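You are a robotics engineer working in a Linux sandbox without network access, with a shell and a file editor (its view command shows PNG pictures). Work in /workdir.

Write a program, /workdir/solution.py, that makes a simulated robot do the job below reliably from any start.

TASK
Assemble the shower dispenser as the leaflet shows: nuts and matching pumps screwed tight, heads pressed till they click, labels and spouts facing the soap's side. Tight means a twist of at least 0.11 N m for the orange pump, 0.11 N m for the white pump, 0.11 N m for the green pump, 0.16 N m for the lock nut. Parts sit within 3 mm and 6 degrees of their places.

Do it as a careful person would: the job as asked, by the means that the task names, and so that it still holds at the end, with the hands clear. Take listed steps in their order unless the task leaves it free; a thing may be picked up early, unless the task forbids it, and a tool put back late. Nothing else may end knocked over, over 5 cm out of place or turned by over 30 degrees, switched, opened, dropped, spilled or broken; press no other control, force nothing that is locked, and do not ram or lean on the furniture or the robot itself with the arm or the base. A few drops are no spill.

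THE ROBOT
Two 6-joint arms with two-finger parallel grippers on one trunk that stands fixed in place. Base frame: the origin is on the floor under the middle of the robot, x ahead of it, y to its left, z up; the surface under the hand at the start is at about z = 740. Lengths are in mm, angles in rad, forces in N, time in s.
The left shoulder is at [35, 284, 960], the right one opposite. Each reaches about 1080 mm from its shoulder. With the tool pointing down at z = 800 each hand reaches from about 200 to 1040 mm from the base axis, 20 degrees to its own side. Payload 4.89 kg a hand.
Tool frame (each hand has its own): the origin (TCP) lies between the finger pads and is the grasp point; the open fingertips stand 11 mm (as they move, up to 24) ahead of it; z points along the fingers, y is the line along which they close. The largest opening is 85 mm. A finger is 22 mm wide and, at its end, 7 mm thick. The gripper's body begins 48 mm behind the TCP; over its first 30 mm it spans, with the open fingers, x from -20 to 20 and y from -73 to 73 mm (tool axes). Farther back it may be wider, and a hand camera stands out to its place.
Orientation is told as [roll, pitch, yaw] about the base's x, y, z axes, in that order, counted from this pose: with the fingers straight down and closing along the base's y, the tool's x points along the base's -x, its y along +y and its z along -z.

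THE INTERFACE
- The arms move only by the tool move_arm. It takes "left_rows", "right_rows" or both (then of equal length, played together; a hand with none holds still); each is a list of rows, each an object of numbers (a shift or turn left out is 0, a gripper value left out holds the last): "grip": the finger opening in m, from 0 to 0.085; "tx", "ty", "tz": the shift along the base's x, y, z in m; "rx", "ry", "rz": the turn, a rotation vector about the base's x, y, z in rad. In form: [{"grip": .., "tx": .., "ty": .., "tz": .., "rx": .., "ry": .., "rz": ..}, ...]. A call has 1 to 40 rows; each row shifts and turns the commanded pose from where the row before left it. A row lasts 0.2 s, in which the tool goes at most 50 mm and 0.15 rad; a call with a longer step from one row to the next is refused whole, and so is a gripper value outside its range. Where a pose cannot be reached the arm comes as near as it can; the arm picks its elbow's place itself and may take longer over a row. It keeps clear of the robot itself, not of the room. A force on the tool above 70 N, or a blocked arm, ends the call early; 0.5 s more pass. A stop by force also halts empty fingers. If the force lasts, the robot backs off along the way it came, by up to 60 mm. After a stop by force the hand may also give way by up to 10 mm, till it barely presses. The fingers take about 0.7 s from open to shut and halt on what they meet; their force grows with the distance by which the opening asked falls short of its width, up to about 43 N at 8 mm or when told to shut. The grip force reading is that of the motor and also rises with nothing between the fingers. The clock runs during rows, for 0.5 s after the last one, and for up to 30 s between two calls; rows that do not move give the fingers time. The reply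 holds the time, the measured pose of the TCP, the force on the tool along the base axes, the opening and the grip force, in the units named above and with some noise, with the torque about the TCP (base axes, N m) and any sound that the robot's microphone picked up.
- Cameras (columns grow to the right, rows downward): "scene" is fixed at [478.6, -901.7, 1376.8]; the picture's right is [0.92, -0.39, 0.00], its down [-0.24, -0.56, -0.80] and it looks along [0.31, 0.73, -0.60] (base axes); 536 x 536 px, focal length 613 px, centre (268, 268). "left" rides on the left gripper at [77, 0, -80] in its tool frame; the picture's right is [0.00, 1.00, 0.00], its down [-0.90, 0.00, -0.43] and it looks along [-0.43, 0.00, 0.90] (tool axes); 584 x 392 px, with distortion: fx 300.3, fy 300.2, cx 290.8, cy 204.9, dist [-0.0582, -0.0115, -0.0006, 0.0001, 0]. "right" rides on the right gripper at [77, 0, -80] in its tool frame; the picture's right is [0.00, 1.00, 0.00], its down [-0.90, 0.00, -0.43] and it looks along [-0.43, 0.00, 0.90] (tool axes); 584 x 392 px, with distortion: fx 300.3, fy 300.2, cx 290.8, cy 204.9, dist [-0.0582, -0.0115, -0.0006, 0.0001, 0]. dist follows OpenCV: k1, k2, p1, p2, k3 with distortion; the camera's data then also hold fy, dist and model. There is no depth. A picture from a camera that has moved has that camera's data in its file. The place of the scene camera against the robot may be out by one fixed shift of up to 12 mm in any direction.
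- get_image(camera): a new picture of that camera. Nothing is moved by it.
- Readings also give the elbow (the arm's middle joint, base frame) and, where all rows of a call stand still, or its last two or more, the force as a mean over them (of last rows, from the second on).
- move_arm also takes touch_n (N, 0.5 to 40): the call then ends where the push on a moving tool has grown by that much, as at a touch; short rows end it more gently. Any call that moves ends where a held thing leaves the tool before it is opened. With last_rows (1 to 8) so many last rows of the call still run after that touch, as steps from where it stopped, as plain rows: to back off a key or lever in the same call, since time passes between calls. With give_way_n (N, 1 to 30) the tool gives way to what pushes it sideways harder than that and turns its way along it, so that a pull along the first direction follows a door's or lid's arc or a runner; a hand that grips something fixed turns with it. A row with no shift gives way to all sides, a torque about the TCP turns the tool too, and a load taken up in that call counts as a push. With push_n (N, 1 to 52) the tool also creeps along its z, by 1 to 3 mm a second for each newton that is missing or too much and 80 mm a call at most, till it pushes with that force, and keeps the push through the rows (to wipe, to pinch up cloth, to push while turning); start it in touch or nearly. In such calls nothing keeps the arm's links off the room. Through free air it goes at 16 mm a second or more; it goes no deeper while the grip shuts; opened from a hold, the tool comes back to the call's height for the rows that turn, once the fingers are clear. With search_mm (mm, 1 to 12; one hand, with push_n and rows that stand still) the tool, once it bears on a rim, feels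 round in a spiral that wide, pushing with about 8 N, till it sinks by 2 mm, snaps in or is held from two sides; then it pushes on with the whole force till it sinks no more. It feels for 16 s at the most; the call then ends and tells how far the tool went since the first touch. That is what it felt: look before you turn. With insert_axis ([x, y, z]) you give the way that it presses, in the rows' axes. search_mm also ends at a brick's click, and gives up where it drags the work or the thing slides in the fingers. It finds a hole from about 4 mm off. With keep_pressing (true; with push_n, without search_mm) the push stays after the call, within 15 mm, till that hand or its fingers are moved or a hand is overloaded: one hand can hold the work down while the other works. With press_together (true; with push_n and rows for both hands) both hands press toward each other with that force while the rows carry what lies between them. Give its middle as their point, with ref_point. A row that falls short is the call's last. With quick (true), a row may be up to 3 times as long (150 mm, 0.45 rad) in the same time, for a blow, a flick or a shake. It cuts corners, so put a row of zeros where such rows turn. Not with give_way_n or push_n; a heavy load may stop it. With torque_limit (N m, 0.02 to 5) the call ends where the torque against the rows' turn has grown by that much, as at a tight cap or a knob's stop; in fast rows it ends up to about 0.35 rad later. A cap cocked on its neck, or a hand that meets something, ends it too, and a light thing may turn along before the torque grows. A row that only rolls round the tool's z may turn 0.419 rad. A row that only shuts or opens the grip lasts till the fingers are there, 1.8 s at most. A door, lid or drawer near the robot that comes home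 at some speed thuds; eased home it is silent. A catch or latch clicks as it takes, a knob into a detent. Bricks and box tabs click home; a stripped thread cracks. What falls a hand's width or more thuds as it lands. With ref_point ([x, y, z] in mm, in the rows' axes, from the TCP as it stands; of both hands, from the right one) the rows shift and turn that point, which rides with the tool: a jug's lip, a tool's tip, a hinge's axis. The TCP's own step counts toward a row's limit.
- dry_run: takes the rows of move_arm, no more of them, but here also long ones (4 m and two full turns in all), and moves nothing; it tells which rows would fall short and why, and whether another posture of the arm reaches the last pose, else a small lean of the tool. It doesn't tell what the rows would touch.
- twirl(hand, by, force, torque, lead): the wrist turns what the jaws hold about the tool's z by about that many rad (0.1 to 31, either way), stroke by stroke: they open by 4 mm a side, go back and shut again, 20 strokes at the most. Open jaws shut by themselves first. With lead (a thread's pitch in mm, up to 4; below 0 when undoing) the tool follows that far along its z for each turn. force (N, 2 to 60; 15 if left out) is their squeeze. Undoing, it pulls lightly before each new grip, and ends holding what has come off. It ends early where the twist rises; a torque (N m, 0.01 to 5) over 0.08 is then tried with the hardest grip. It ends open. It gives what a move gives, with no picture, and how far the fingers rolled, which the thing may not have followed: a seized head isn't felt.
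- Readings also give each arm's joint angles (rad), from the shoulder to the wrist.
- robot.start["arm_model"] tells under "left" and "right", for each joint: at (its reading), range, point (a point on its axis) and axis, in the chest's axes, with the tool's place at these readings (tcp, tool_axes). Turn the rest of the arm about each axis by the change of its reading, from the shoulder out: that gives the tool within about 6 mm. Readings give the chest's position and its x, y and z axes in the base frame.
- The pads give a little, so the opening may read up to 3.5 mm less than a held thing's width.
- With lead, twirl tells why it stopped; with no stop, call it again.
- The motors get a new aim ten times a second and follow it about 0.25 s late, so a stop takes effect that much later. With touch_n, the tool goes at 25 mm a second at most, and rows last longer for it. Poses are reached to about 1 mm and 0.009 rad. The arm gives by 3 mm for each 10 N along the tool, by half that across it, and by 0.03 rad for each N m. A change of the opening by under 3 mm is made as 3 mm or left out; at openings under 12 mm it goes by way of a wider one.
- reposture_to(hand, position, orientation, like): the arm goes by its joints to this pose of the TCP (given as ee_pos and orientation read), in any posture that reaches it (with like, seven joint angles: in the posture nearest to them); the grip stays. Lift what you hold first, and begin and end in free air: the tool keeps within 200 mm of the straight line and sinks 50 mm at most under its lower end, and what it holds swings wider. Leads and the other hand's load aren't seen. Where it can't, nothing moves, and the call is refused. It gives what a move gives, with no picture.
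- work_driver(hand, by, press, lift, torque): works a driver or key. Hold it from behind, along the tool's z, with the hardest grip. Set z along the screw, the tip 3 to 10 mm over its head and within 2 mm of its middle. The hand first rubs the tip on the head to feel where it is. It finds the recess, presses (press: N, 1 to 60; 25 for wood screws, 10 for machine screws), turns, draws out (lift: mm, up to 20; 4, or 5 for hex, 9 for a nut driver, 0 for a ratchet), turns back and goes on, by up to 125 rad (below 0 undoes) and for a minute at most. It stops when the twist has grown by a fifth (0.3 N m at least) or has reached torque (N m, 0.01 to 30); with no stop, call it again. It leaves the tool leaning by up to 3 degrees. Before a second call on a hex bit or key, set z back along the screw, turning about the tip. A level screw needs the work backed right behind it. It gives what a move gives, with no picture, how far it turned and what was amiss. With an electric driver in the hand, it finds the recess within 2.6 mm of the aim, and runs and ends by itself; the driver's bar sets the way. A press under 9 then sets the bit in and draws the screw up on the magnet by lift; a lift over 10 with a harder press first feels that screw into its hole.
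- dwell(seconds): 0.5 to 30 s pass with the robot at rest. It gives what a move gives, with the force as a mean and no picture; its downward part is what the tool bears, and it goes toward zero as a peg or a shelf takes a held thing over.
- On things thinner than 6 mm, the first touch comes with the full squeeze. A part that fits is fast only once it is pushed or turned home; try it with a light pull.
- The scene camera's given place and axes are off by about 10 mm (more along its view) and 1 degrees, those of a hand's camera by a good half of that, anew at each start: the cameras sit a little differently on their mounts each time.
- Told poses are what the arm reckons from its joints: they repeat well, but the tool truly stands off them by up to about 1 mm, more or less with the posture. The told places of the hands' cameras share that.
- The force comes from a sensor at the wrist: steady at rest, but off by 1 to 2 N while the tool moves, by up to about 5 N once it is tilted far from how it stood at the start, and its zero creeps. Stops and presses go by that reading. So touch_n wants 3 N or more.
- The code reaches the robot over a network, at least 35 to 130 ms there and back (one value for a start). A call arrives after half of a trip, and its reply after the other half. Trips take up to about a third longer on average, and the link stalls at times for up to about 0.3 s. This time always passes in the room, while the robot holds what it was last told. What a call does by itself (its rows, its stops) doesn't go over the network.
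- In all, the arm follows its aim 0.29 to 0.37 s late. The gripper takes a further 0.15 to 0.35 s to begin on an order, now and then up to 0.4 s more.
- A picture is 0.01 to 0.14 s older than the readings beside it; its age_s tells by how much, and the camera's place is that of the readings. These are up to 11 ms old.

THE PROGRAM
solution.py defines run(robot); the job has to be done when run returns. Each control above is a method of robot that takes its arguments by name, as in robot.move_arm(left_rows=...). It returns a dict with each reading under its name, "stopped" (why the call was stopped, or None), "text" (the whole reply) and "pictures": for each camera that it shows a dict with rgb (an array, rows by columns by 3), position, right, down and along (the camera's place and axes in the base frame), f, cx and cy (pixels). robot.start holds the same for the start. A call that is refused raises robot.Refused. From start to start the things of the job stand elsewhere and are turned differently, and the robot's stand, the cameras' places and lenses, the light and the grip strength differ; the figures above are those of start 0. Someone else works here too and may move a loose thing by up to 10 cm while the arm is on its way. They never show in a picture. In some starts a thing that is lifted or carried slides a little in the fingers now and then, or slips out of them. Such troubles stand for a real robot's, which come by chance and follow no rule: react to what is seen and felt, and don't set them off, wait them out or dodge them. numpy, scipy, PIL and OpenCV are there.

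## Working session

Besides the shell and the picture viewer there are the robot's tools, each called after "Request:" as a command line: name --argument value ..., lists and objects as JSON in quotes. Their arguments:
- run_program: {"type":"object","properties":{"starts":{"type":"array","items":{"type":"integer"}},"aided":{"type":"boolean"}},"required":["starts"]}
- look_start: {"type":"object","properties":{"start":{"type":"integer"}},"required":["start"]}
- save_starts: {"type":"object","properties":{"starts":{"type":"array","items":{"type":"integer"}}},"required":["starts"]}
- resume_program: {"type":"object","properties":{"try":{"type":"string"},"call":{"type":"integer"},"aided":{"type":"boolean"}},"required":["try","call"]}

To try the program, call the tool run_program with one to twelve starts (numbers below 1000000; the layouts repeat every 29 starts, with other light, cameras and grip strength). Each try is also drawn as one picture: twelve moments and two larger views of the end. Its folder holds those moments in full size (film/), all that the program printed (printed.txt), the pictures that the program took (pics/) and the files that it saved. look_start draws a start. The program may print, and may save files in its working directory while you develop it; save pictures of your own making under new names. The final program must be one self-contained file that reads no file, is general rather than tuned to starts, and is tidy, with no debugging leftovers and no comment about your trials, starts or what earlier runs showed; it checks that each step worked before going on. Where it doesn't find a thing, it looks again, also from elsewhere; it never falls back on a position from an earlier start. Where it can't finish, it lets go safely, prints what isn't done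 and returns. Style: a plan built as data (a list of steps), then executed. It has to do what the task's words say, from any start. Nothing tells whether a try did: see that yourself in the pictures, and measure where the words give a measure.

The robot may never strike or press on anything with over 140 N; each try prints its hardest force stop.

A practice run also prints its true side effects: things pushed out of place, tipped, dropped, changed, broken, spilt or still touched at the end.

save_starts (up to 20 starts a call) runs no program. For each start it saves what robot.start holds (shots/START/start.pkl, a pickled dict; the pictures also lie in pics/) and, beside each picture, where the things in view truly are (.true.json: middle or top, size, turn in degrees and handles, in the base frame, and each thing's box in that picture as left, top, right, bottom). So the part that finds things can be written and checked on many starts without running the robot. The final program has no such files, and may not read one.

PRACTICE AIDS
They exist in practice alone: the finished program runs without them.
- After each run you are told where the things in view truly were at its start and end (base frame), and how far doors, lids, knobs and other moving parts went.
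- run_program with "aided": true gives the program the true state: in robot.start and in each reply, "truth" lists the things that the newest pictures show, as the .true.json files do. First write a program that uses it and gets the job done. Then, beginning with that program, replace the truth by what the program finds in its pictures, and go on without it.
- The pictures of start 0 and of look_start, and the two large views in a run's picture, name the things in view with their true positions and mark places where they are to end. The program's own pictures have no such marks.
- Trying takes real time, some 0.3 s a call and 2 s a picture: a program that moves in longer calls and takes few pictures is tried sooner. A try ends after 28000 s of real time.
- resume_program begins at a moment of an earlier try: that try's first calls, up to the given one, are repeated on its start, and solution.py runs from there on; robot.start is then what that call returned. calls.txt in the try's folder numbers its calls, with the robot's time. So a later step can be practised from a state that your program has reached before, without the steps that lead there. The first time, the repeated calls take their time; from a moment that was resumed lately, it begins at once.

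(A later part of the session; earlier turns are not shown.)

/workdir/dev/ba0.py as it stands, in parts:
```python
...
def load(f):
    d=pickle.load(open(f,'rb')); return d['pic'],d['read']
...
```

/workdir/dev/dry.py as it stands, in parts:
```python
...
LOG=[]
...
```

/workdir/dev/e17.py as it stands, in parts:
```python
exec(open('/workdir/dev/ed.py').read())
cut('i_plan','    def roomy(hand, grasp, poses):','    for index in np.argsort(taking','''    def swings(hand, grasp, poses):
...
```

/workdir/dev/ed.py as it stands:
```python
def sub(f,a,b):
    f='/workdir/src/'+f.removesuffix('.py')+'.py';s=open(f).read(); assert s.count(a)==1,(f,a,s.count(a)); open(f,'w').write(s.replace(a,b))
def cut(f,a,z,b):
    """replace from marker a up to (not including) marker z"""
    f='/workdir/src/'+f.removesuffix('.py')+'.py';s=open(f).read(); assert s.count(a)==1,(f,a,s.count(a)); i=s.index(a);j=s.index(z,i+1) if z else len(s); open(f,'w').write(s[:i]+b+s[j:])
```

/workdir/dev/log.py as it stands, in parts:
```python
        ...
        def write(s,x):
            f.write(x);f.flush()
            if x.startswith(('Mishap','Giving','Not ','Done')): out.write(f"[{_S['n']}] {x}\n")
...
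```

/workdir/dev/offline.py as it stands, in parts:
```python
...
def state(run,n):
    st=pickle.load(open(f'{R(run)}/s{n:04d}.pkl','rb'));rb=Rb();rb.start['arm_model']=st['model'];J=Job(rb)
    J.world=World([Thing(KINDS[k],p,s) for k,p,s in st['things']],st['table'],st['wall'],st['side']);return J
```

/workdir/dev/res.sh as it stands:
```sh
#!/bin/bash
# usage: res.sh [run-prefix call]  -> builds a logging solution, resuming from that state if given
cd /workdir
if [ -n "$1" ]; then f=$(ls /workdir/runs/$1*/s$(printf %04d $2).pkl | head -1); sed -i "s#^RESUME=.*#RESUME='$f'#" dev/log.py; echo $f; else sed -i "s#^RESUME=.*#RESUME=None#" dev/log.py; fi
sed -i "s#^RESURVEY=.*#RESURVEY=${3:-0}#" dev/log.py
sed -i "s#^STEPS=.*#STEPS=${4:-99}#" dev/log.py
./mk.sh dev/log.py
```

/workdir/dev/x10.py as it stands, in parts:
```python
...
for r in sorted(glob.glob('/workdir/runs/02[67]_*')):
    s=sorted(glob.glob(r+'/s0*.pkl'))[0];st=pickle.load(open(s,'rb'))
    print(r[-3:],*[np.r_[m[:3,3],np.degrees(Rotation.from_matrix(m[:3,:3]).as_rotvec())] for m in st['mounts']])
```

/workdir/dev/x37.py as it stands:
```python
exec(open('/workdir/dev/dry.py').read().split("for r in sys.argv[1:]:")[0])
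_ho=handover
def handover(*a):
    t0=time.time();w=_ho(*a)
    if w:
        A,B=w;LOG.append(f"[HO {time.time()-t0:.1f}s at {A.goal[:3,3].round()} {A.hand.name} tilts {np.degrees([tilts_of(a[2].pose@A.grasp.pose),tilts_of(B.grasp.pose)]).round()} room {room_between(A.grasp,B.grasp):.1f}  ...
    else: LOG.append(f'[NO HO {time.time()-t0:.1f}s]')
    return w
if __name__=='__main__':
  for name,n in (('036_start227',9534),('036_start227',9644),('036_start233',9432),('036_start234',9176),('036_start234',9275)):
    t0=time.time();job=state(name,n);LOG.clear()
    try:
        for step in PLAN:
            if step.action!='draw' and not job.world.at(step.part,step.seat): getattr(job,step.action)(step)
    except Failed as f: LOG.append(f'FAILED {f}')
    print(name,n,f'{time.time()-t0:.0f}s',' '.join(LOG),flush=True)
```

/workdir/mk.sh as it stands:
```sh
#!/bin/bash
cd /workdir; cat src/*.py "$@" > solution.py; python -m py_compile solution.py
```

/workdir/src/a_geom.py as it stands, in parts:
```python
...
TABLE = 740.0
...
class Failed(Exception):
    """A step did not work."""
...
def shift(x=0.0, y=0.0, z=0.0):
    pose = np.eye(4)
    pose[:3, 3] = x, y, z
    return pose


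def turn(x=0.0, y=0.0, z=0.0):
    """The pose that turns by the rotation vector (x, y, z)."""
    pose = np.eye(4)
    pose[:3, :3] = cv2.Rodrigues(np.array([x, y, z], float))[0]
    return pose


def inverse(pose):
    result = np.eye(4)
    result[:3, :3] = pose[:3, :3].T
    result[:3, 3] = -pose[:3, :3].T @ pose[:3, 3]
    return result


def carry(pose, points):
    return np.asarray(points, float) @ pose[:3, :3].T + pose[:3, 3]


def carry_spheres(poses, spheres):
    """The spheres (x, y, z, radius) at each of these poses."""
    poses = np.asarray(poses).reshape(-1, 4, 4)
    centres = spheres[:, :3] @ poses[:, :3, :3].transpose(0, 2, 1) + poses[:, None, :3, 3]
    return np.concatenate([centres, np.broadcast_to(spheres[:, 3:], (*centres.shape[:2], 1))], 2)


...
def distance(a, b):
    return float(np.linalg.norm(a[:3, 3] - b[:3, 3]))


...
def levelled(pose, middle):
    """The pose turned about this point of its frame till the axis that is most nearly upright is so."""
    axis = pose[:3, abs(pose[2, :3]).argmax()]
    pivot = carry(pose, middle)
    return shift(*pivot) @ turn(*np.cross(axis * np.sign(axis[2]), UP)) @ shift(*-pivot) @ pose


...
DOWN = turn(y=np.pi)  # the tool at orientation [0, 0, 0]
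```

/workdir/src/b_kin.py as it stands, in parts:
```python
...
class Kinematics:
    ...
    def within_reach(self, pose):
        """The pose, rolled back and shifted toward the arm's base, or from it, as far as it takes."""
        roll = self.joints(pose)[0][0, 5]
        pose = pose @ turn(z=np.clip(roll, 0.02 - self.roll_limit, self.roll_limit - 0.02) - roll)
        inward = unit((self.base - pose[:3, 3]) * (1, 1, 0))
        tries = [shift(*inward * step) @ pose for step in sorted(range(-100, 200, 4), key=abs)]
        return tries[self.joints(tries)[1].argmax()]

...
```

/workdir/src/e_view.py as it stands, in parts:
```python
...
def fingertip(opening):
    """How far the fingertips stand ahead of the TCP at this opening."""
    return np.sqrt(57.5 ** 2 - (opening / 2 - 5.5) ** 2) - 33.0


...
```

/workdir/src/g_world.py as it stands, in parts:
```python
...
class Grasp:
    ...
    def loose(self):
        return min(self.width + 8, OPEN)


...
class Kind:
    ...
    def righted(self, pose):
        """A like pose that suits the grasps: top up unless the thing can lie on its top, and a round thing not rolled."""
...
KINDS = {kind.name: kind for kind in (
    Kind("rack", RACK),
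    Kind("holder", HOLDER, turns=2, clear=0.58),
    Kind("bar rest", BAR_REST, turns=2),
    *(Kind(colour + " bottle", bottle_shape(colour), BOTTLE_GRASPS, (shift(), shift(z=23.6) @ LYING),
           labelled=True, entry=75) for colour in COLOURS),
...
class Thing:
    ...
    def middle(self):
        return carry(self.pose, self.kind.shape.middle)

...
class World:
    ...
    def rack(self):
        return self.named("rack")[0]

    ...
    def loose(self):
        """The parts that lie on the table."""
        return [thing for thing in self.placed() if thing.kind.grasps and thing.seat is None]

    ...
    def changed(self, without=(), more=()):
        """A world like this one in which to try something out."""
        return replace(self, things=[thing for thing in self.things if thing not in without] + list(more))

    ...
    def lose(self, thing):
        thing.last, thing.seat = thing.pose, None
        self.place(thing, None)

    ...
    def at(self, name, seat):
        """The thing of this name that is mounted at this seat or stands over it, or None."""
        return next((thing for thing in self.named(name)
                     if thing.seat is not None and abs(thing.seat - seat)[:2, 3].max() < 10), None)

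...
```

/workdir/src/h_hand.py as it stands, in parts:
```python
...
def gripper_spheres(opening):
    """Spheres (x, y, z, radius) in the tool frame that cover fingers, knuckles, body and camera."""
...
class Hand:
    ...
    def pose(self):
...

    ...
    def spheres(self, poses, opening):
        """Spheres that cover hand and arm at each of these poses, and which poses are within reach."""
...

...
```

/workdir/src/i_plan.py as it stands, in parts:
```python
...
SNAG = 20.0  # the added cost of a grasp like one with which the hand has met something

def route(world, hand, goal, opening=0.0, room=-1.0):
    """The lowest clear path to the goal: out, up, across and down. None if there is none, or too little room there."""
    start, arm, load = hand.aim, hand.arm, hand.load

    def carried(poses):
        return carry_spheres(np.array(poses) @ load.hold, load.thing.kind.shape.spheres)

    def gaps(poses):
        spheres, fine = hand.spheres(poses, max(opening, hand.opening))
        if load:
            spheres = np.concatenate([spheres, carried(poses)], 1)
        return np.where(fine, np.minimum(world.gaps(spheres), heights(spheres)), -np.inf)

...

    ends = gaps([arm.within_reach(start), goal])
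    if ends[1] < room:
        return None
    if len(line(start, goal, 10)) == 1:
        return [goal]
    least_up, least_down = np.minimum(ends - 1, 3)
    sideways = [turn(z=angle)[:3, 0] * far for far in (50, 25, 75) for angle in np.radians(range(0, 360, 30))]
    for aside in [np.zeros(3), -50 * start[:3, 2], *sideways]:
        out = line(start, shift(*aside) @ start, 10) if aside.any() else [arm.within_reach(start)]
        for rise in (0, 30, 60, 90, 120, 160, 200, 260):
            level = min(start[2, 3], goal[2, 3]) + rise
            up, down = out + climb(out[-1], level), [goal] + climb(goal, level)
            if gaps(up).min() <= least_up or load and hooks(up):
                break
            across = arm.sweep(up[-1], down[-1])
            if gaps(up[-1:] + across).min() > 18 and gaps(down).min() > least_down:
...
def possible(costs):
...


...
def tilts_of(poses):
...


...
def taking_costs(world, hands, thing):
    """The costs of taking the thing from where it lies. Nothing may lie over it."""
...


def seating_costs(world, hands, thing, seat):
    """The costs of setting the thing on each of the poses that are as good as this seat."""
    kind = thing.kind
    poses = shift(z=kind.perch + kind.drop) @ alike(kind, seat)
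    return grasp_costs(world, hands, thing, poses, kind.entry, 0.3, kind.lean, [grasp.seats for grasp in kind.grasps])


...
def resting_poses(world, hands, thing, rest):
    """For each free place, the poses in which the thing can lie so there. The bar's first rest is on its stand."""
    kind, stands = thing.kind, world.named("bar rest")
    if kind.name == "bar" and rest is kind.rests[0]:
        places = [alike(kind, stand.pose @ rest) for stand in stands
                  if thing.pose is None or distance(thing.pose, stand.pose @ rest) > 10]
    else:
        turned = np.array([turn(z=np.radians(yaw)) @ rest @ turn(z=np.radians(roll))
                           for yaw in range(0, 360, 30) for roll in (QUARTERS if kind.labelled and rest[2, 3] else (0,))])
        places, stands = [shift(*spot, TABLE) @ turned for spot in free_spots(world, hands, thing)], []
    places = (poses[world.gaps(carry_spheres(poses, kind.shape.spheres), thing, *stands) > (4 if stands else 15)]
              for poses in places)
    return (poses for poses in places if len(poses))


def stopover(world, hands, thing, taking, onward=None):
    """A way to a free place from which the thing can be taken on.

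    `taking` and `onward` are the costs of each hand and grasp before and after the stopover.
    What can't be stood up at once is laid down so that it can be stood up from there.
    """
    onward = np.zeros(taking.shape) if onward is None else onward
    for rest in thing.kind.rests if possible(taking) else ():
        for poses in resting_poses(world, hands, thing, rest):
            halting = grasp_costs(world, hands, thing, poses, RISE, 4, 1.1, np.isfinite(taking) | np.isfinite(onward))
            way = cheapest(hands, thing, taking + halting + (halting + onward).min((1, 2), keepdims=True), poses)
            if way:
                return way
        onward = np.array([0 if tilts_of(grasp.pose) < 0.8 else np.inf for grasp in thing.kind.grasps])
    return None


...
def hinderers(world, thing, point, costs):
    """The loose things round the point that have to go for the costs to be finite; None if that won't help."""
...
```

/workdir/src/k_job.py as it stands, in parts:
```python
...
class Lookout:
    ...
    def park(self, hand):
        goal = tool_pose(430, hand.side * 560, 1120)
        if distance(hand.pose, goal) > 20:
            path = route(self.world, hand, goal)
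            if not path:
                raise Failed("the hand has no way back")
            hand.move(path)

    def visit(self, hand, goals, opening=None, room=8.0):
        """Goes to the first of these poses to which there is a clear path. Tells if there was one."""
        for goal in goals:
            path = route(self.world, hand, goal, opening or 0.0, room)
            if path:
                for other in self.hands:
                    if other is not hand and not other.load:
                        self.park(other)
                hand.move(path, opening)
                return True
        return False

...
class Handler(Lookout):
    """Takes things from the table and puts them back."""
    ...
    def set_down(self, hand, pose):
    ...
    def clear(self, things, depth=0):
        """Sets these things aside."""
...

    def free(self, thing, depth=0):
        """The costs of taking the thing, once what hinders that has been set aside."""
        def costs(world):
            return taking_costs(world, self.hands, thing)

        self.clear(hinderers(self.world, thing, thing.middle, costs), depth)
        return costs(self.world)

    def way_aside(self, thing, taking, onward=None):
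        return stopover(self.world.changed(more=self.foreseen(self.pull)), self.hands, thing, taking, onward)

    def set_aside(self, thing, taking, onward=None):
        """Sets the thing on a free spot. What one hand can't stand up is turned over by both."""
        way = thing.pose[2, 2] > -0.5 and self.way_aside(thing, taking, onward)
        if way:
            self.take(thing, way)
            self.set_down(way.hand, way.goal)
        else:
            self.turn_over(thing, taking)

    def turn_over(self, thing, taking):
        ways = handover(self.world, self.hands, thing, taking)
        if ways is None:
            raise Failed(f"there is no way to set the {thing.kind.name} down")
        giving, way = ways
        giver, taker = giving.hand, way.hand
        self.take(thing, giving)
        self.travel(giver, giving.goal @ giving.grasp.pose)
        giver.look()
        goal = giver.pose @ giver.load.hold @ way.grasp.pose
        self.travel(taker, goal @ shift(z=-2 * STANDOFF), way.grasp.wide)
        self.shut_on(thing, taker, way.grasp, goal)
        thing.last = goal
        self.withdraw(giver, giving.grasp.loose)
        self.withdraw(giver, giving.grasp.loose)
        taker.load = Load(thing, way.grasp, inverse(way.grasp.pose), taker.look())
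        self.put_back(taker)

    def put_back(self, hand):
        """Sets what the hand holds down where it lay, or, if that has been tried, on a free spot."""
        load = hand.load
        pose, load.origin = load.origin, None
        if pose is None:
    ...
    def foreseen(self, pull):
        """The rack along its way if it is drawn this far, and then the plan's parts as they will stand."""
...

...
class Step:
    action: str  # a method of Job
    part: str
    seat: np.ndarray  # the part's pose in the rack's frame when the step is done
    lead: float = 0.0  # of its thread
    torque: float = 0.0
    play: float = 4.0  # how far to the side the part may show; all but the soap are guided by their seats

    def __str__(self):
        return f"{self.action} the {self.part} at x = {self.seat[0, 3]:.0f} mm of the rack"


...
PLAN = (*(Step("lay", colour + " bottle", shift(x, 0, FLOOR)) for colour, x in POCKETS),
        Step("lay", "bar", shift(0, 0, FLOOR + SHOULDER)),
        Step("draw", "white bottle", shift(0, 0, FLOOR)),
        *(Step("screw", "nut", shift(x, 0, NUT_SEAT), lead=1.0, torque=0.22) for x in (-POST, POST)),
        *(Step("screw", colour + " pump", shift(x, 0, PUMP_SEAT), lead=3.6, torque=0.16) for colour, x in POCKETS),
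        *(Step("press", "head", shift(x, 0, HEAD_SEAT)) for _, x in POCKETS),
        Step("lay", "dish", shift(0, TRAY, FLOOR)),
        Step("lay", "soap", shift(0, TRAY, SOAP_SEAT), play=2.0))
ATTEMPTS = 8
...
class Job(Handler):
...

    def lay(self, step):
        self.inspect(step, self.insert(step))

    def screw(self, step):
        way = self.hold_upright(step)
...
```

```bash
cd /workdir; export OMP_NUM_THREADS=1 OPENBLAS_NUM_THREADS=1; cat > dev/e18.py <<'E'
exec(open('/workdir/dev/ed.py').read())
sub('i_plan','''def seating_costs(world''','''def pinches(shape, pose):
    """Grasps with level jaws on a thing that lies anyhow, wherever two opposite points of it come onto the pads."""
    skin = carry(pose, shape.middle + shape.skin(6000, np.random.default_rng(0))[0])
    spots = carry(pose, (shape.middle + shape.points[::len(shape.points) // 19 + 1]) / 2)
    found = []
    for spot, yaw, tilt in itertools.product(spots, np.radians(range(0, 180, 10)), np.radians(range(-48, 49, 16))):
        tips = shift(*spot) @ turn(z=yaw) @ turn(y=tilt) @ DOWN @ shift(z=7)
        tips[2, 3] = max(tips[2, 3], TABLE + 2.5 + 11 * abs(np.sin(tilt)))
        x, y, z = carry(inverse(tips), skin).T
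        inside, padded = (abs(x) < 11.5) & (z < 0), (abs(x) < 9) & (z < -1.5) & (z > -30)
        if padded.any() and z[inside].min() > -50:
            low, high = y[inside].min(), y[inside].max()
            ends = [np.c_[x, z][padded & (abs(y - end) < 0.8)] for end in (low, high)]
            width, skew = 2 * round((high - low) / 2), cdist(*ends).min(initial=np.inf) / (high - low + 1)
            if 12 < width < 76 and skew < 0.35:
                tool = inverse(pose) @ tips @ shift(y=(low + high) / 2, z=-fingertip(width))
                lever = np.linalg.norm(carry(inverse(tool), shape.middle)[::2] - ends[0].mean(0) - (0, fingertip(width)))
                found += [Grasp(tool @ turn(z=roll), width, 8 * skew + 0.05 * lever, False) for roll in (0, np.pi)]
    return sorted(found, key=lambda grasp: grasp.cost)[:1500]


def seating_costs(world''')
sub('i_plan','rest is kind.rests[0]:','rest is kind.rests[0]:')
sub('i_plan','def stopover(world, hands, thing, taking, onward=None):','def stopover(world, hands, thing, taking, onward=None, rests=()):')
sub('i_plan','for rest in thing.kind.rests if possible(taking) else ():','for rest in (rests or thing.kind.rests) if possible(taking) else ():')
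sub('k_job','''        self.clear(hinderers(self.world, thing, thing.middle, costs), depth)
        return costs(self.world)

    def way_aside(self, thing, taking, onward=None):
        return stopover(self.world.changed(more=self.foreseen(self.pull)), self.hands, thing, taking, onward)
''','''        things = hinderers(self.world, thing, thing.middle, costs)
        if things is None and thing.kind in KINDS.values():
            self.dislodge(thing, depth)
        self.clear(things, depth)
        return costs(self.world)

    def way_aside(self, thing, taking, onward=None, rests=()):
        return stopover(self.world.changed(more=self.foreseen(self.pull)), self.hands, thing, taking, onward, rests)
''')
cut('k_job','    def set_aside(self','        giver, taker = giving.hand','''    def set_aside(self, thing, taking, onward=None):
        """Sets the thing on a free spot. What one hand can't stand up is turned over by both."""
        if way := thing.pose[2, 2] > -0.5 and self.way_aside(thing, taking, onward):
            self.take(thing, way)
            self.set_down(way.hand, way.goal)
        elif ways := handover(self.world, self.hands, thing, taking):
            self.turn_over(thing, *ways)
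        else:
            self.dislodge(thing)

    def dislodge(self, thing, depth=0):
        """Pinches a thing that lies awkwardly and sets it on a free spot, where it has to be found anew."""
        kind = thing.kind
        as_it_lies = shift(*-thing.middle[:2], -carry(thing.pose, kind.shape.points)[:, 2].min()) @ thing.pose
        grasps = kind in KINDS.values() and pinches(kind.shape, thing.pose)
        if grasps:
            thing.kind = replace(kind, grasps=grasps)
            try:
                taking = self.free(thing, depth)
                for rest in kind.rests[0], as_it_lies:
                    if way := self.way_aside(thing, taking, rests=[rest]):
                        self.take(thing, way)
                        self.set_down(way.hand, way.goal)
                        self.world.lose(thing)
                        break
            finally:
                thing.kind = kind
        raise Failed(f"the {kind.name} lay awkwardly")

    def turn_over(self, thing, giving, way):
''')
sub('k_job','''    play: float = 4.0  # how far to the side the part may show; all but the soap are guided by their seats
''','''    play: float = 4.0  # how far to the side the part may show; all but the soap are guided by their seats
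    bed: str = None  # the part in which it lies loose
''')
sub('k_job','play=2.0))','play=1.8, bed="dish"))')
sub('k_job','''    def lay(self, step):
''','''    def lay(self, step):
        if step.bed:  # the part is to be near the middles of both its bed and its seat
            step = replace(step, seat=shift(*(self.world.at(step.bed, step.seat).seat - step.seat)[:2, 3] / 2) @ step.seat)
''')
E
python dev/e18.py; dev/res.sh; python --version; cat > dev/x40.py <<'E'
exec(open('/workdir/dev/x37.py').read().replace("__name__=='__main__'","False"))
def settle(job,t):
    pass
_pin=pinches
def pinches(*a):
    t0=time.time();g=_pin(*a);LOG.append(f'[PINCH {len(g)} {time.time()-t0:.1f}s]');return g
_take=Handler.take
def take(self,thing,way):
    if thing.kind not in KINDS.values(): LOG.append(f"(w{way.grasp.width} c{way.grasp.cost:.1f} tilts {np.degrees([tilts_of(thing.pose@way.grasp.pose),tilts_of(way.goal@way.grasp.pose)]).round()} goalz {way.goal[:3,2]})")
    _take(self,thing,way)
Handler.take=take
def finish(job,only=None):
    for step in PLAN:
        if step.action!='draw' and not job.world.at(step.part,step.seat) and (only is None or only(step)):
            for k in range(4):
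                try: getattr(job,step.action)(step);break
                except Failed as f:
                    LOG.append(f'<{f}>')
                    lost=[t for t in job.world.things if t.pose is None]
                    if not lost or k==3: LOG.append('FAILED');return False
                    for t in lost:
                        p=levelled(t.last,t.kind.shape.middle);p=levelled(p,t.kind.shape.middle);t.pose=t.kind.righted(shift(z=TABLE-carry(p,t.kind.shape.points)[:,2].min())@p)
    return True
def world_at(name,n):
    run=R(name);sn=max(s for s in (int(f[-8:-4]) for f in glob.glob(run+'/s*.pkl')) if s<=n)
    J=state(name,sn);W=J.world;known=list(lv(run,max(s for s in (int(f[-8:-4]) for f in glob.glob(run+'/v*.pkl')) if s<=n)).d['things'])
    for t in sorted(W.things,key=lambda t:min([distance(p,t.pose) for k,p in known if k==t.kind.name],default=999)):
        m=[i for i,(k,p) in enumerate(known) if k==t.kind.name]
        t.pose=known.pop(min(m,key=lambda i:distance(known[i][1],t.pose)))[1]
    return J
if __name__=='__main__':
  for name,n,part in (('039_start245',270,'bar'),('039_start248',480,'head')):
    t0=time.time();job=world_at(name,n);LOG.clear();finish(job,lambda s:s.part==part)
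    print(name,n,f'{time.time()-t0:.0f}s',' '.join(LOG),flush=True)
E
python dev/x40.py
```

```text
Python 3.13.15
039_start245 270 1s [PINCH 2 0.5s] <there is no room for the hand> FAILED
039_start248 480 40s [PINCH 1500 0.5s] (w42 c0.1 tilts [16. 16.] goalz [ 0.88  0.47 -0.02]) head:l <the head lay awkwardly> [HO 0.1s at [ 645. -159.  920.] right tilts [ 0. 30.] room 6.9 j [ 0.19  0.81 -2.25] [ 0.62 -0.59  2.65]] head:r head:r
```

```bash
cd /workdir; export OMP_NUM_THREADS=1 OPENBLAS_NUM_THREADS=1; cat > dev/e19.py <<'E'
exec(open('/workdir/dev/ed.py').read())
sub('i_plan','shape.skin(6000,','shape.skin(20000,')
sub('i_plan','TABLE + 2.5 + 11 *','TABLE + 1.7 + 11 *')
sub('i_plan','(z < -1.5) &','(z < -1.2) &')
sub('i_plan','8 * skew + 0.05 * lever, False','8 * skew + 0.05 * (lever + width), False')
sub('i_plan','''            ends = [np.c_[x, z][padded & (abs(y - end) < 0.8)] for end in (low, high)]''','''            ends = [np.c_[x, z][padded & (abs(y - end) < 0.8)][::3] for end in (low, high)]''')
sub('k_job','self.way_aside(thing, taking, rests=[rest])','self.way_aside(thing, taking, taking[0], [rest])')
E
python dev/e19.py; sed -i 's/\[::3\] for end/ for end/' src/i_plan.py; dev/res.sh; python dev/x40.py
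```

```text
039_start245 270 3s [PINCH 62 1.1s] (w38 c4.3 tilts [0. 0.] goalz [ 0.26 -0.29  0.92]) bar:r <the bar lay awkwardly> bar:r
039_start248 480 12s [PINCH 1500 1.6s] (w24 c1.4 tilts [32. 32.] goalz [ 0.85 -0.53 -0.02]) head:l <the head lay awkwardly> [HO 0.1s at [665.   1. 920.] left tilts [ 0. 30.] room 6.9 j [ 0.45 -0.72  0.83] [0.44 0.73 0.2 ]] head:l head:r
```

```bash
cd /workdir; export OMP_NUM_THREADS=1 OPENBLAS_NUM_THREADS=1; cat > dev/x41.py <<'E'
exec(open('/workdir/dev/x40.py').read().replace("__name__=='__main__'","False"))
RUNS=[os.path.basename(r) for r in sorted(glob.glob('/workdir/runs/039_*')+glob.glob('/workdir/runs/036_*')) if len(glob.glob(r+'/s0*.pkl'))>=16]
SIDE=turn(y=np.pi/2)
RESTS={'bottle':{'up':shift(),'lie':SIDE,'lie2':SIDE@turn(z=np.pi/2)},'bar':{'flat':shift()},'nut':{'up':shift(),'over':turn(y=np.pi),'side':SIDE},
 'pump':{'lie':SIDE},'head':{'up':shift(),'over':turn(y=np.pi),'side':SIDE,'side2':turn(y=-np.pi/2)},'dish':{'up':shift()},'soap':{'flat':shift(),'side':turn(x=np.pi/2)}}
def case(seed):
    global job
    rng=np.random.default_rng(seed);name=RUNS[rng.integers(len(RUNS))]
    k=rng.choice([i for i,s in enumerate(PLAN) if s.action!='draw']);step=PLAN[k]
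    ns=sorted(int(f[-8:-4]) for f in glob.glob(R(name)+'/s0*.pkl'))
    n=next(n for n in ns if pickle.load(open(f'{R(name)}/s{n:04d}.pkl','rb'))['done']>=k+1)
    job=state(name,n);W=job.world
    if W.at(step.part,step.seat): return None
    same=[t for t in W.loose() if t.kind.name==step.part];t=same[0]
    for o in same[1:]: W.things.remove(o)
    rs=RESTS[step.part.split()[-1]];rn=list(rs)[rng.integers(len(rs))];sh=t.kind.shape;rack=W.rack.pose[:3,3]
    a,b=t.middle[:2],(W.rack.pose@step.seat)[:2,3]
    for _ in range(2000):
        c=a+(b-a)*rng.random()+rng.normal(size=2)*70
        p=turn(z=rng.random()*6.283)@rs[rn]@shift(*-sh.middle);p=shift(*c,TABLE-carry(p,sh.points)[:,2].min())@p
        sp=carry_spheres(p,sh.spheres);g=W.gaps(sp,t)[0]
        if g>0.5 and sp[0,:,0].min()>rack[0]-235 and sp[0,:,1].min()>W.side+5: break
    t.pose=t.kind.righted(p)
    return name,step,rn,g,t
if __name__=='__main__':
  for seed in range(int(sys.argv[1]),int(sys.argv[2])):
    c=case(seed)
    if not c: continue
    name,step,rn,g,t=c;t0=time.time();LOG.clear();m=t.middle.round();ok=finish(job,lambda s:s is step)
    print(seed,name[-3:],step.part,rn,m[:2],f'gap {g:.0f} {time.time()-t0:.0f}s',' '.join(LOG)[:330],flush=True)
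E
timeout 560 python dev/x41.py 0 70 > /tmp/a.txt 2>&1 & timeout 560 python dev/x41.py 100 170 > /tmp/b.txt 2>&1; wait; cat /tmp/a.txt /tmp/b.txt | wc -l; cat /tmp/a.txt /tmp/b.txt | grep -E "<|FAIL|UNREACH|Error|Trace"
```

```text
28
Traceback (most recent call last):
  File "/workdir/dev/x41.py", line 27, in <module>
ValueError: high <= 0
Traceback (most recent call last):
  File "/workdir/dev/x41.py", line 27, in <module>
ValueError: high <= 0
```

```bash
cd /workdir; export OMP_NUM_THREADS=1 OPENBLAS_NUM_THREADS=1; ls runs/039_start241 | grep "^s0" | wc -l; sed -i 's/>=16\]/>=15]/' dev/x41.py; python - <<'E'
import glob
print([len(glob.glob(r+'/s0*.pkl')) for r in sorted(glob.glob('/workdir/runs/039_*'))])
E
timeout 560 python dev/x41.py 0 70 > /tmp/a.txt 2>&1 & timeout 560 python dev/x41.py 100 170 > /tmp/b.txt 2>&1; wait; cat /tmp/a.txt /tmp/b.txt | wc -l; cat /tmp/a.txt /tmp/b.txt | grep -E "<|FAIL|UNREACH|Error|Trace"
```

```text
14
[15, 14, 14, 14, 14, 14, 4, 14, 14, 12, 15, 7]
150
4 239 soap side [896. -87.] gap 7 21s [PINCH 1500 1.5s] (w62 c4.2 tilts [0. 0.] goalz [0.97 0.24 0.  ]) soap:r <the soap lay awkwardly> [PINCH 1500 2.0s] (w62 c3.1 tilts [16. 16.] goalz [ 0.69 -0.72  0.  ]) soap:l <the soap lay awkwardly> [PINCH 1500 1.7s] (w24 c1.5 tilts [0. 0.] goalz [0.72 0.69 0.  ]) soap:l <the soap lay awkwardly> [PINCH 1500 1.8s] (w24 c1.5 til
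5 239 head up [936.  -6.] gap 18 4s [PINCH 1500 1.9s] (w42 c2.4 tilts [16. 16.] goalz [0. 0. 1.]) head:l <the head lay awkwardly> head:l head:r
28 239 head up [911.   3.] gap 22 4s [PINCH 1500 1.7s] (w24 c1.6 tilts [48. 48.] goalz [0. 0. 1.]) head:l <the head lay awkwardly> head:r head:r
40 239 head up [ 884. -180.] gap 4 2s [PINCH 1500 2.0s] <there is no room for the hand> FAILED
41 239 soap side [ 962. -170.] gap 25 6s [PINCH 1500 2.0s] (w24 c2.6 tilts [16. 16.] goalz [0.41 0.91 0.  ]) soap:r <the soap lay awkwardly> soap:l
42 228 head side [ 874. -191.] gap 13 2s [PINCH 1500 1.7s] <there is no room for the hand> FAILED
48 228 nut over [981. -84.] gap 7 13s [NO HO 0.1s] [PINCH 1500 2.5s] (w24 c1.2 tilts [16. 16.] goalz [ 0. -0. -1.]) nut:r <the nut lay awkwardly> [HO 2.7s at [733.   7. 920.] left tilts [30. 45.] room 4.2 j [ 0.43 -0.98 -2.48] [0.43 0.98 1.23]] nut:l nut:r
51 232 soap side [850.  82.] gap 14 15s [PINCH 1500 2.3s] (w22 c1.1 tilts [16. 16.] goalz [0.67 0.74 0.  ]) soap:l <the soap lay awkwardly> [PINCH 1500 2.1s] (w62 c3.2 tilts [32. 58.] goalz [0. 0. 1.]) soap:l <the soap lay awkwardly> soap:r
56 232 head over [877. -71.] gap 12 1s [PINCH 1500 1.1s] <there is no room for the hand> FAILED
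60 228 nut over [856. -54.] gap 4 4s [PINCH 1500 2.8s] <there is no room for the hand> FAILED
64 239 soap side [982.  20.] gap 25 25s [PINCH 1500 2.4s] (w60 c3.1 tilts [32. 32.] goalz [ 0.51 -0.86  0.  ]) soap:l <the soap lay awkwardly> [PINCH 1500 2.4s] (w22 c1.3 tilts [0. 0.] goalz [-0.86 -0.51  0.  ]) soap:l <the soap lay awkwardly> [PINCH 1500 2.5s] (w22 c1.3 tilts [0. 0.] goalz [-0.86 -0.51  0.  ]) soap:l <the soap lay awkwardly> [PINCH 1500 2.3s] (w22 c1
101 232 soap side [628. -88.] gap 25 30s [PINCH 1500 2.0s] (w22 c1.3 tilts [0. 0.] goalz [0.38 0.93 0.  ]) soap:l <the soap lay awkwardly> soap:l
107 228 head side2 [932. -29.] gap 25 12s [PINCH 1500 1.8s] (w22 c1.5 tilts [16. 16.] goalz [-0.54 -0.84  0.  ]) head:l <the head lay awkwardly> [HO 0.1s at [ 693. -213.  920.] right tilts [ 0. 30.] room 6.9 j [0.1  0.82 0.77] [ 0.64 -0.57  2.61]] head:r head:l
110 239 soap side [1022.   57.] gap 15 24s [PINCH 1500 2.2s] (w22 c1.2 tilts [32. 32.] goalz [0.76 0.65 0.  ]) soap:l <the soap lay awkwardly> [PINCH 1500 2.2s] (w22 c1.1 tilts [16. 16.] goalz [0.76 0.65 0.  ]) soap:l <the soap lay awkwardly> [PINCH 1500 2.2s] (w22 c1.1 tilts [16. 16.] goalz [0.76 0.65 0.  ]) soap:l <the soap lay awkwardly> [PINCH 1500 2.2s] (w22 c1.1 ti
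119 232 soap side [735. -48.] gap 3 7s [PINCH 1500 1.9s] (w22 c1.6 tilts [16. 16.] goalz [ 0.15 -0.99  0.  ]) soap:r <the soap lay awkwardly> soap:r
140 239 head side [ 988. -145.] gap 25 12s [PINCH 1500 1.8s] (w42 c2.1 tilts [16. 16.] goalz [-0.99  0.15  0.  ]) head:r <the head lay awkwardly> [PINCH 1500 1.8s] (w42 c2.4 tilts [48. 42.] goalz [0. 0. 1.]) head:r <the head lay awkwardly> head:l head:r
143 249 nut side [658.   8.] gap 10 15s [PINCH 1500 3.4s] (w14 c0.8 tilts [16. 16.] goalz [-0.03 -1.    0.  ]) nut:r <the nut lay awkwardly> nut:r nut:l nut:l
144 232 head over [875. -64.] gap 13 1s [PINCH 1500 1.1s] <there is no room for the hand> FAILED
153 239 soap side [981. -72.] gap 25 2s [PINCH 1500 2.0s] <there is no room for the hand> FAILED
166 249 head up [668. 110.] gap 1 4s [PINCH 1500 1.9s] (w42 c2.4 tilts [16. 16.] goalz [0. 0. 1.]) head:l <the head lay awkwardly> head:r
168 232 bar flat [912. -45.] gap 20 3s [PINCH 600 1.1s] (w40 c2.1 tilts [16. 16.] goalz [0. 0. 1.]) bar:r <the bar lay awkwardly> bar:r
```

```bash
cd /workdir; export OMP_NUM_THREADS=1 OPENBLAS_NUM_THREADS=1; cat > dev/e20.py <<'E'
exec(open('/workdir/dev/ed.py').read())
cut('i_plan','def pinches(shape, pose):','def seating_costs(world','''def pinch(shape, skin, tips):
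    """The grasps, in the base frame, with the fingertips at this pose; none unless opposite points meet the pads."""
    x, y, z = carry(inverse(tips), skin).T
    inside, padded = (abs(x) < 11.5) & (z < 0), (abs(x) < 9) & (z < -1.2) & (z > -30)
    if not padded.any() or z[inside].min() < -50:
        return []
    low, high = y[inside].min(), y[inside].max()
    ends = [np.c_[x, z][padded & (abs(y - end) < 0.8)][:150] for end in (low, high)]
    width, skew = 2 * round((high - low) / 2), cdist(*ends).min(initial=np.inf) / (high - low + 1)
    if not 12 < width < 76 or skew > 0.4:
        return []
    tool = tips @ shift(y=(low + high) / 2, z=-fingertip(width))
    lever = np.linalg.norm(ends[0].mean(0) - (x.mean(), z.mean()))
    return [Grasp(tool @ turn(z=roll), width, 8 * skew + 0.05 * (lever + width), False) for roll in (0, np.pi)]


def pinches(world, hands, thing):
    """The best ways to get hold of a thing that lies anyhow, if loose things are left out. They only serve to shift it."""
    shape, random = thing.kind.shape, np.random.default_rng(0)
    skin = carry(thing.pose, shape.middle + random.permutation(shape.skin(int(200 * shape.radii.max()), random)[0]))
    grasps = []
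    for _ in range(12000):
        yaw, tilt, lean = random.uniform(-1, 1, 3) * (np.pi, 0.9, 0.35)
        spot = (thing.middle + random.choice(skin)) / 2
        tips = shift(*spot) @ turn(z=yaw) @ turn(y=tilt) @ turn(x=lean * random.integers(2)) @ DOWN @ shift(z=7)
        tips[2, 3] = max(tips[2, 3], TABLE + 1.7 + abs(tips[2, :2]) @ (11, 22))
        grasps += [replace(grasp, pose=inverse(thing.pose) @ grasp.pose) for grasp in pinch(shape, skin, tips)]
    pinched = replace(thing, kind=replace(thing.kind, grasps=grasps))
    costs = taking_costs(world.changed(without=[thing, *world.loose()]), hands, pinched).min((0, 1)) if grasps else []
    return [grasps[number] for number in np.argsort(costs)[:300]]


''')
sub('i_plan','def pinch(shape, skin, tips):','def pinch(skin, tips):')
sub('i_plan','pinch(shape, skin, tips)]','pinch(skin, tips)]')
cut('k_job','        grasps = kind in KINDS.values() and','        raise Failed(f"the {kind.name} lay awkwardly")','''        if kind in KINDS.values():
            thing.kind = replace(kind, grasps=kind.grasps + pinches(self.world, self.hands, thing))
            try:
                taking = self.free(thing, depth)
                onward = taking[0] + SNAG
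                onward[:, :len(kind.grasps)] = 0
                if way := self.way_aside(thing, taking, onward, kind.rests[:1]) or self.way_aside(thing, taking, onward, [as_it_lies]):
                    self.take(thing, way)
                    self.set_down(way.hand, way.goal)
                    self.world.lose(thing)
            finally:
                thing.kind = kind
''')
E
python dev/e20.py; dev/res.sh; sed -i 's/for seed in range(int(sys.argv\[1\]),int(sys.argv\[2\])):/for seed in eval(sys.argv[1]):/' dev/x41.py; (python dev/x40.py; python dev/x41.py "[40,42,56,60,144,153]") > /tmp/a.txt 2>&1 & python dev/x41.py "[4,5,41,48,51,64,101,110,140,143,168]" > /tmp/b.txt 2>&1; wait; cat /tmp/a.txt /tmp/b.txt
```

```text
039_start245 270 11s [PINCH 300 8.9s] (w40 c3.0 tilts [20. 18.] goalz [0. 0. 1.]) bar:r <the bar lay awkwardly> bar:r
039_start248 480 28s [PINCH 300 4.1s] (w24 c1.4 tilts [16. 16.] goalz [ 0.85 -0.53 -0.02]) head:l <the head lay awkwardly> [HO 0.1s at [665.   1. 920.] left tilts [ 0. 30.] room 6.9 j [ 0.45 -0.72  0.83] [0.44 0.73 0.2 ]] head:l head:r
036_start227 9534 6s head:l head:l head:r [HO 0.2s at [692. -83. 920.] left tilts [31. 45.] room 4.5 j [ 0.61 -0.91 -2.72] [0.22 1.03 0.96]] head:l head:r dish:l soap:l
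036_start227 9644 7s [HO 0.4s at [672. -43. 920.] left tilts [42. 30.] room 9.1 j [ 0.56 -1.   -1.57] [0.28 1.07 1.84]] head:l head:r [HO 0.2s at [692. -83. 920.] left tilts [31. 45.] room 4.5 j [ 0.61 -0.91 -2.72] [0.22 1.03 0.96]] head:l head:r dish:l soap:l
036_start233 9432 7s [HO 0.5s at [709. -16. 920.] left tilts [31. 45.] room 4.2 j [ 0.48 -0.96 -1.04] [0.39 0.99 2.18]] head:l head:r dish:l soap:r soap:l
036_start234 9176 25s nut:r [HO 3.1s at [723.  30. 920.] right tilts [27. 45.] room 4.2 j [ 0.51  0.95 -2.07] [ 0.35 -1.   -2.14]] nut:r nut:r oP:r wP:r gP:r gP:r head:l head:l head:r head:l head:r dish:l soap:l soap:l
036_start234 9275 23s [HO 2.3s at [723.  30. 920.] right tilts [29. 45.] room 4.2 j [0.51 0.95 1.07] [ 0.35 -1.   -2.14]] nut:r nut:r oP:r wP:r gP:r gP:r head:l head:l head:r head:l head:r dish:l soap:l soap:l
40 239 head up [ 884. -180.] gap 4 6s [PINCH 300 5.5s] <there is no room for the hand> FAILED
42 228 head side [ 874. -191.] gap 13 22s [PINCH 300 5.2s] (w42 c2.4 tilts [8. 8.] goalz [-0.36  0.93  0.  ]) head:r <the head lay awkwardly> [HO 0.1s at [693.   7. 920.] left tilts [ 0. 30.] room 6.9 j [ 1.17 -0.61 -1.15] [1.17 0.6  0.11]] head:l head:r
56 232 head over [877. -71.] gap 12 26s [PINCH 300 5.3s] (w24 c1.3 tilts [5. 5.] goalz [ 0. -0. -1.]) head:r <the head lay awkwardly> [HO 2.1s at [648. -57. 920.] right tilts [30. 30.] room 7.5 j [0.31 1.05 1.58] [ 0.54 -0.98 -1.86]] head:r head:r
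60 228 nut over [856. -54.] gap 4 6s [PINCH 300 5.5s] <there is no room for the hand> FAILED
144 232 head over [875. -64.] gap 13 25s [PINCH 300 5.4s] (w24 c1.3 tilts [5. 5.] goalz [-0. -0. -1.]) head:r <the head lay awkwardly> [HO 1.7s at [648. -57. 920.] right tilts [30. 30.] room 9.1 j [0.3  1.07 1.27] [ 0.55 -1.   -2.16]] head:r head:r
153 239 soap side [981. -72.] gap 25 8s [PINCH 300 4.1s] (w62 c3.2 tilts [43. 48.] goalz [0. 0. 1.]) soap:r <the soap lay awkwardly> soap:l
036_start227 9534 6s head:l head:l head:r [HO 0.2s at [692. -83. 920.] left tilts [31. 45.] room 4.5 j [ 0.61 -0.91 -2.72] [0.22 1.03 0.96]] head:l head:r dish:l soap:l
036_start227 9644 7s [HO 0.4s at [672. -43. 920.] left tilts [42. 30.] room 9.1 j [ 0.56 -1.   -1.57] [0.28 1.07 1.84]] head:l head:r [HO 0.2s at [692. -83. 920.] left tilts [31. 45.] room 4.5 j [ 0.61 -0.91 -2.72] [0.22 1.03 0.96]] head:l head:r dish:l soap:l
036_start233 9432 7s [HO 0.4s at [709. -16. 920.] left tilts [31. 45.] room 4.2 j [ 0.48 -0.96 -1.04] [0.39 0.99 2.18]] head:l head:r dish:l soap:r soap:l
036_start234 9176 25s nut:r [HO 3.1s at [723.  30. 920.] right tilts [27. 45.] room 4.2 j [ 0.51  0.95 -2.07] [ 0.35 -1.   -2.14]] nut:r nut:r oP:r wP:r gP:r gP:r head:l head:l head:r head:l head:r dish:l soap:l soap:l
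036_start234 9275 24s [HO 2.5s at [723.  30. 920.] right tilts [29. 45.] room 4.2 j [0.51 0.95 1.07] [ 0.35 -1.   -2.14]] nut:r nut:r oP:r wP:r gP:r gP:r head:l head:l head:r head:l head:r dish:l soap:l soap:l
4 239 soap side [896. -87.] gap 7 46s [PINCH 300 4.5s] (w62 c3.8 tilts [0. 0.] goalz [0.97 0.24 0.  ]) soap:r <the soap lay awkwardly> [PINCH 300 7.5s] (w22 c1.6 tilts [37. 37.] goalz [0.28 0.96 0.  ]) soap:l <the soap lay awkwardly> soap:l
5 239 head up [936.  -6.] gap 18 7s [PINCH 300 4.4s] (w24 c1.4 tilts [23. 23.] goalz [0. 0. 1.]) head:l <there is no clear path> FAILED
41 239 soap side [ 962. -170.] gap 25 20s [PINCH 300 4.6s] (w22 c1.2 tilts [17. 17.] goalz [0.41 0.91 0.  ]) soap:r <the soap lay awkwardly> soap:l
48 228 nut over [981. -84.] gap 7 44s [NO HO 0.1s] [PINCH 300 3.6s] (w23.5 c1.0 tilts [15. 15.] goalz [ 0. -0. -1.]) nut:r <the nut lay awkwardly> [HO 2.8s at [733.   7. 920.] left tilts [30. 45.] room 4.2 j [ 0.43 -0.98 -2.48] [0.43 0.98 1.23]] nut:l nut:r
51 232 soap side [850.  82.] gap 14 39s [PINCH 300 5.2s] (w22 c1.2 tilts [4. 4.] goalz [-0.31  0.95  0.  ]) soap:l <the soap lay awkwardly> soap:r
64 239 soap side [982.  20.] gap 25 38s [PINCH 300 4.2s] (w22 c2.0 tilts [24. 24.] goalz [-0.49 -0.87  0.  ]) soap:r <the soap lay awkwardly> [PINCH 300 5.0s] (w22 c1.2 tilts [27. 27.] goalz [-0.87  0.49  0.  ]) soap:l <the soap lay awkwardly> soap:r
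101 232 soap side [628. -88.] gap 25 46s [PINCH 300 8.8s] (w22 c1.2 tilts [3. 3.] goalz [-0.13  0.99  0.  ]) soap:l <the soap lay awkwardly> soap:r
110 239 soap side [1022.   57.] gap 15 19s [PINCH 300 3.9s] (w22 c1.2 tilts [31. 31.] goalz [0.33 0.94 0.  ]) soap:l <the soap lay awkwardly> soap:l
140 239 head side [ 988. -145.] gap 25 15s [PINCH 300 4.2s] (w22 c1.3 tilts [28. 28.] goalz [ 0.36 -0.93  0.  ]) head:r <the head lay awkwardly> [HO 0.0s at [771.   7. 920.] left tilts [30. 45.] room 6.5 j [ 0.42 -0.85  0.63] [0.43 0.85 0.71]] head:l head:l head:r
143 249 nut side [658.   8.] gap 10 52s [PINCH 300 7.7s] (w16 c1.0 tilts [4. 4.] goalz [ 0.85 -0.52  0.  ]) nut:r <the nut lay awkwardly> nut:r nut:l nut:l nut:l
168 232 bar flat [912. -45.] gap 20 9s [PINCH 300 7.5s] (w40 c2.1 tilts [15. 15.] goalz [0. 0. 1.]) bar:r <the bar lay awkwardly> bar:r
```

```bash
cd /workdir; export OMP_NUM_THREADS=1 OPENBLAS_NUM_THREADS=1; sed -i "s/^if __name__=='__main__':/if __name__=='__main__' and not globals().get('INNER'):/" dev/x37.py; python - <<'E'
s=open('/workdir/dev/x41.py').read()
if 'INNER' not in s: open('/workdir/dev/x41.py','w').write('INNER=1\n'+s)
E
cat > dev/x42.py <<'E'
exec(open('/workdir/dev/x41.py').read().replace("__name__=='__main__'","False"))
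_r=route
def route(world,hand,goal,opening=0.0,room=-1.0):
    p=_r(world,hand,goal,opening,room)
    if p is None and room<0:
        print('NO ROUTE',hand.name,'load',bool(hand.load),hand.aim[:3,3],hand.aim[:3,2],'->',goal[:3,3],goal[:3,2])
        for nm,P in (('start',hand.aim),('goal',goal)):
            for up in (0,20,40,80,120,160,200):
                Q=shift(z=up)@P;Q2=hand.arm.within_reach(Q);s,f=hand.spheres([Q2],hand.opening);e=world.gaps(s[0][:,None]);print(nm,up,f,round(distance(Q,Q2)),e.min().round(1),s[0][e.argmin()].round())
    return p
name,step,rn,g,t=case(int(sys.argv[1]));finish(job,lambda s:s is step);print(LOG)
E
python dev/x42.py 5
```

```text
039_start245 270 12s [PINCH 300 9.5s] (w40 c3.0 tilts [20. 18.] goalz [0. 0. 1.]) bar:r <the bar lay awkwardly> bar:r
039_start248 480 31s [PINCH 300 4.5s] (w24 c1.4 tilts [16. 16.] goalz [ 0.85 -0.53 -0.02]) head:l <the head lay awkwardly> [HO 0.1s at [665.   1. 920.] left tilts [ 0. 30.] room 6.9 j [ 0.45 -0.72  0.83] [0.44 0.73 0.2 ]] head:l head:r
NO ROUTE left load False [839.57 -36.82 880.8 ] [-0. -0. -1.] -> [929.66  27.11 832.58] [ 0.09 -0.38 -0.92]
start 0 [ True] 0 3.7 [864. -59. 904.  17.]
start 20 [ True] 4 2.2 [848. -55. 900.   4.]
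start 40 [ True] 8 -1.7 [845. -53. 902.   4.]
start 80 [ True] 20 25.0 [835. -46. 942.   4.]
start 120 [ True] 36 25.0 [821. -38. 982.   4.]
start 160 [ True] 52 25.0 [ 807.  -30. 1022.    4.]
start 200 [ True] 68 25.0 [ 793.  -22. 1062.    4.]
goal 0 [ True] 0 25.0 [943.   1. 824.   4.]
goal 20 [ True] 0 25.0 [943.   1. 844.   4.]
goal 40 [ True] 0 25.0 [943.   1. 864.   4.]
goal 80 [ True] 0 25.0 [943.   1. 904.   4.]
goal 120 [ True] 8 25.0 [935.   5. 944.   4.]
goal 160 [ True] 20 25.0 [924.  10. 984.   4.]
goal 200 [ True] 32 25.0 [ 914.   14. 1024.    4.]
['[PINCH 300 4.5s]', '(w24 c1.4 tilts [16. 16.] goalz [ 0.85 -0.53 -0.02])', 'head:l', '<the head lay awkwardly>', '[HO 0.1s at [665.   1. 920.] left tilts [ 0. 30.] room 6.9 j [ 0.45 -0.72  0.83] [0.44 0.73 0.2 ]]', 'head:l', 'head:r', '[PINCH 300 4.6s]', '(w24 c1.4 tilts [23. 23.] goalz [0. 0. 1.])', 'head:l', '<there is no clear path>', 'FAILED']
```

```bash
cd /workdir; export OMP_NUM_THREADS=1 OPENBLAS_NUM_THREADS=1; cat > dev/e21.py <<'E'
exec(open('/workdir/dev/ed.py').read())
sub('i_plan','''        spheres, fine = hand.spheres(poses, max(opening, hand.opening))
        if load:
            spheres = np.concatenate([spheres, carried(poses)], 1)
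''','''        spheres, fine = hand.spheres(poses, hand.opening)
        if load or opening:
            spheres = np.concatenate([spheres, carried(poses) if load else carry_spheres(poses, gripper_spheres(opening))], 1)
''')
sub('i_plan','def route(world, hand, goal, opening=0.0, room=-1.0):','def route(world, hand, goal, opening, room):')
sub('i_plan','[np.zeros(3), -50 * start[:3, 2], *sideways]','[np.zeros(3), -50 * start[:3, 2], *sideways, -120 * start[:3, 2]]')
sub('k_job','route(self.world, hand, goal)','route(self.world, hand, goal, None, -1.0)')
sub('k_job','route(self.world, hand, goal, opening or 0.0, room)','route(self.world, hand, goal, opening, room)')
E
python dev/e21.py; dev/res.sh; sed -i "s/^if __name__=='__main__':/if __name__=='__main__' and not globals().get('INNER'):/" dev/x40.py; sed -i "s/^exec(open('\/workdir\/dev\/x40.py').read().*/exec(open('\/workdir\/dev\/x40.py').read())/" dev/x41.py
timeout 570 python dev/x41.py "[5,*range(200,260)]" > /tmp/a.txt 2>&1 & timeout 570 python dev/x41.py "range(300,360)" > /tmp/b.txt 2>&1; wait; cat /tmp/a.txt /tmp/b.txt | wc -l; cat /tmp/a.txt /tmp/b.txt | grep -E "<|FAIL|UNREACH|Error|Trace"
```

```text
121
5 239 head up [936.  -6.] gap 18 9s [PINCH 300 4.8s] (w24 c1.4 tilts [23. 23.] goalz [0. 0. 1.]) head:l <the head lay awkwardly> head:l head:r
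208 249 soap side [944.  32.] gap 25 34s [PINCH 300 5.0s] (w62 c3.2 tilts [18. 18.] goalz [ 0.25 -0.97  0.  ]) soap:r <the soap lay awkwardly> soap:r soap:l
210 232 head side [991.  27.] gap 19 29s [PINCH 300 4.3s] (w22 c1.2 tilts [27. 27.] goalz [-0.59 -0.81  0.  ]) head:l <the head lay awkwardly> [HO 0.1s at [648. -97. 920.] right tilts [ 0. 30.] room 6.9 j [0.31 0.78 2.1 ] [ 0.56 -0.65  2.76]] head:r head:r
230 239 orange bottle lie2 [ 985. -189.] gap 16 5s [PINCH 300 5.0s] <there is no room for the hand> FAILED
317 228 soap side [852.  83.] gap 8 33s [PINCH 300 5.5s] (w22 c1.2 tilts [4. 4.] goalz [-0.26  0.96  0.  ]) soap:l <the soap lay awkwardly> soap:r
331 228 nut side [984. -47.] gap 9 42s [PINCH 300 3.7s] (w24 c1.2 tilts [21. 21.] goalz [-0.75 -0.66  0.  ]) nut:r <the nut lay awkwardly> nut:l nut:l
340 228 head up [ 874. -168.] gap 13 8s [PINCH 300 5.2s] (w26 c1.5 tilts [14. 14.] goalz [0. 0. 1.]) head:r <the head lay awkwardly> head:r
343 228 head side [879.  60.] gap 23 25s [PINCH 300 5.3s] (w20 c1.1 tilts [4. 4.] goalz [ 0.58 -0.81  0.  ]) head:l <the head lay awkwardly> [HO 0.1s at [ 693. -213.  920.] left tilts [ 0. 30.] room 6.9 j [ 0.64 -0.56  0.51] [0.08 0.83 2.83]] head:l head:r
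351 239 head up [779. -60.] gap 1 13s [PINCH 300 6.9s] (w24 c1.5 tilts [20. 20.] goalz [0. 0. 1.]) head:r <the head lay awkwardly> head:l head:r
```

```bash
cd /workdir; ls runs/039_start245 runs/039_start248 | grep "^s0" | tr '\n' ' '; dev/res.sh 039_start245 169 181 1
```

```text
s0050.pkl s0069.pkl s0089.pkl s0169.pkl s0050.pkl s0070.pkl s0089.pkl s0107.pkl s0129.pkl s0152.pkl s0190.pkl s0239.pkl s0271.pkl s0303.pkl s0334.pkl s0380.pkl /workdir/runs/039_start245/s0169.pkl
```

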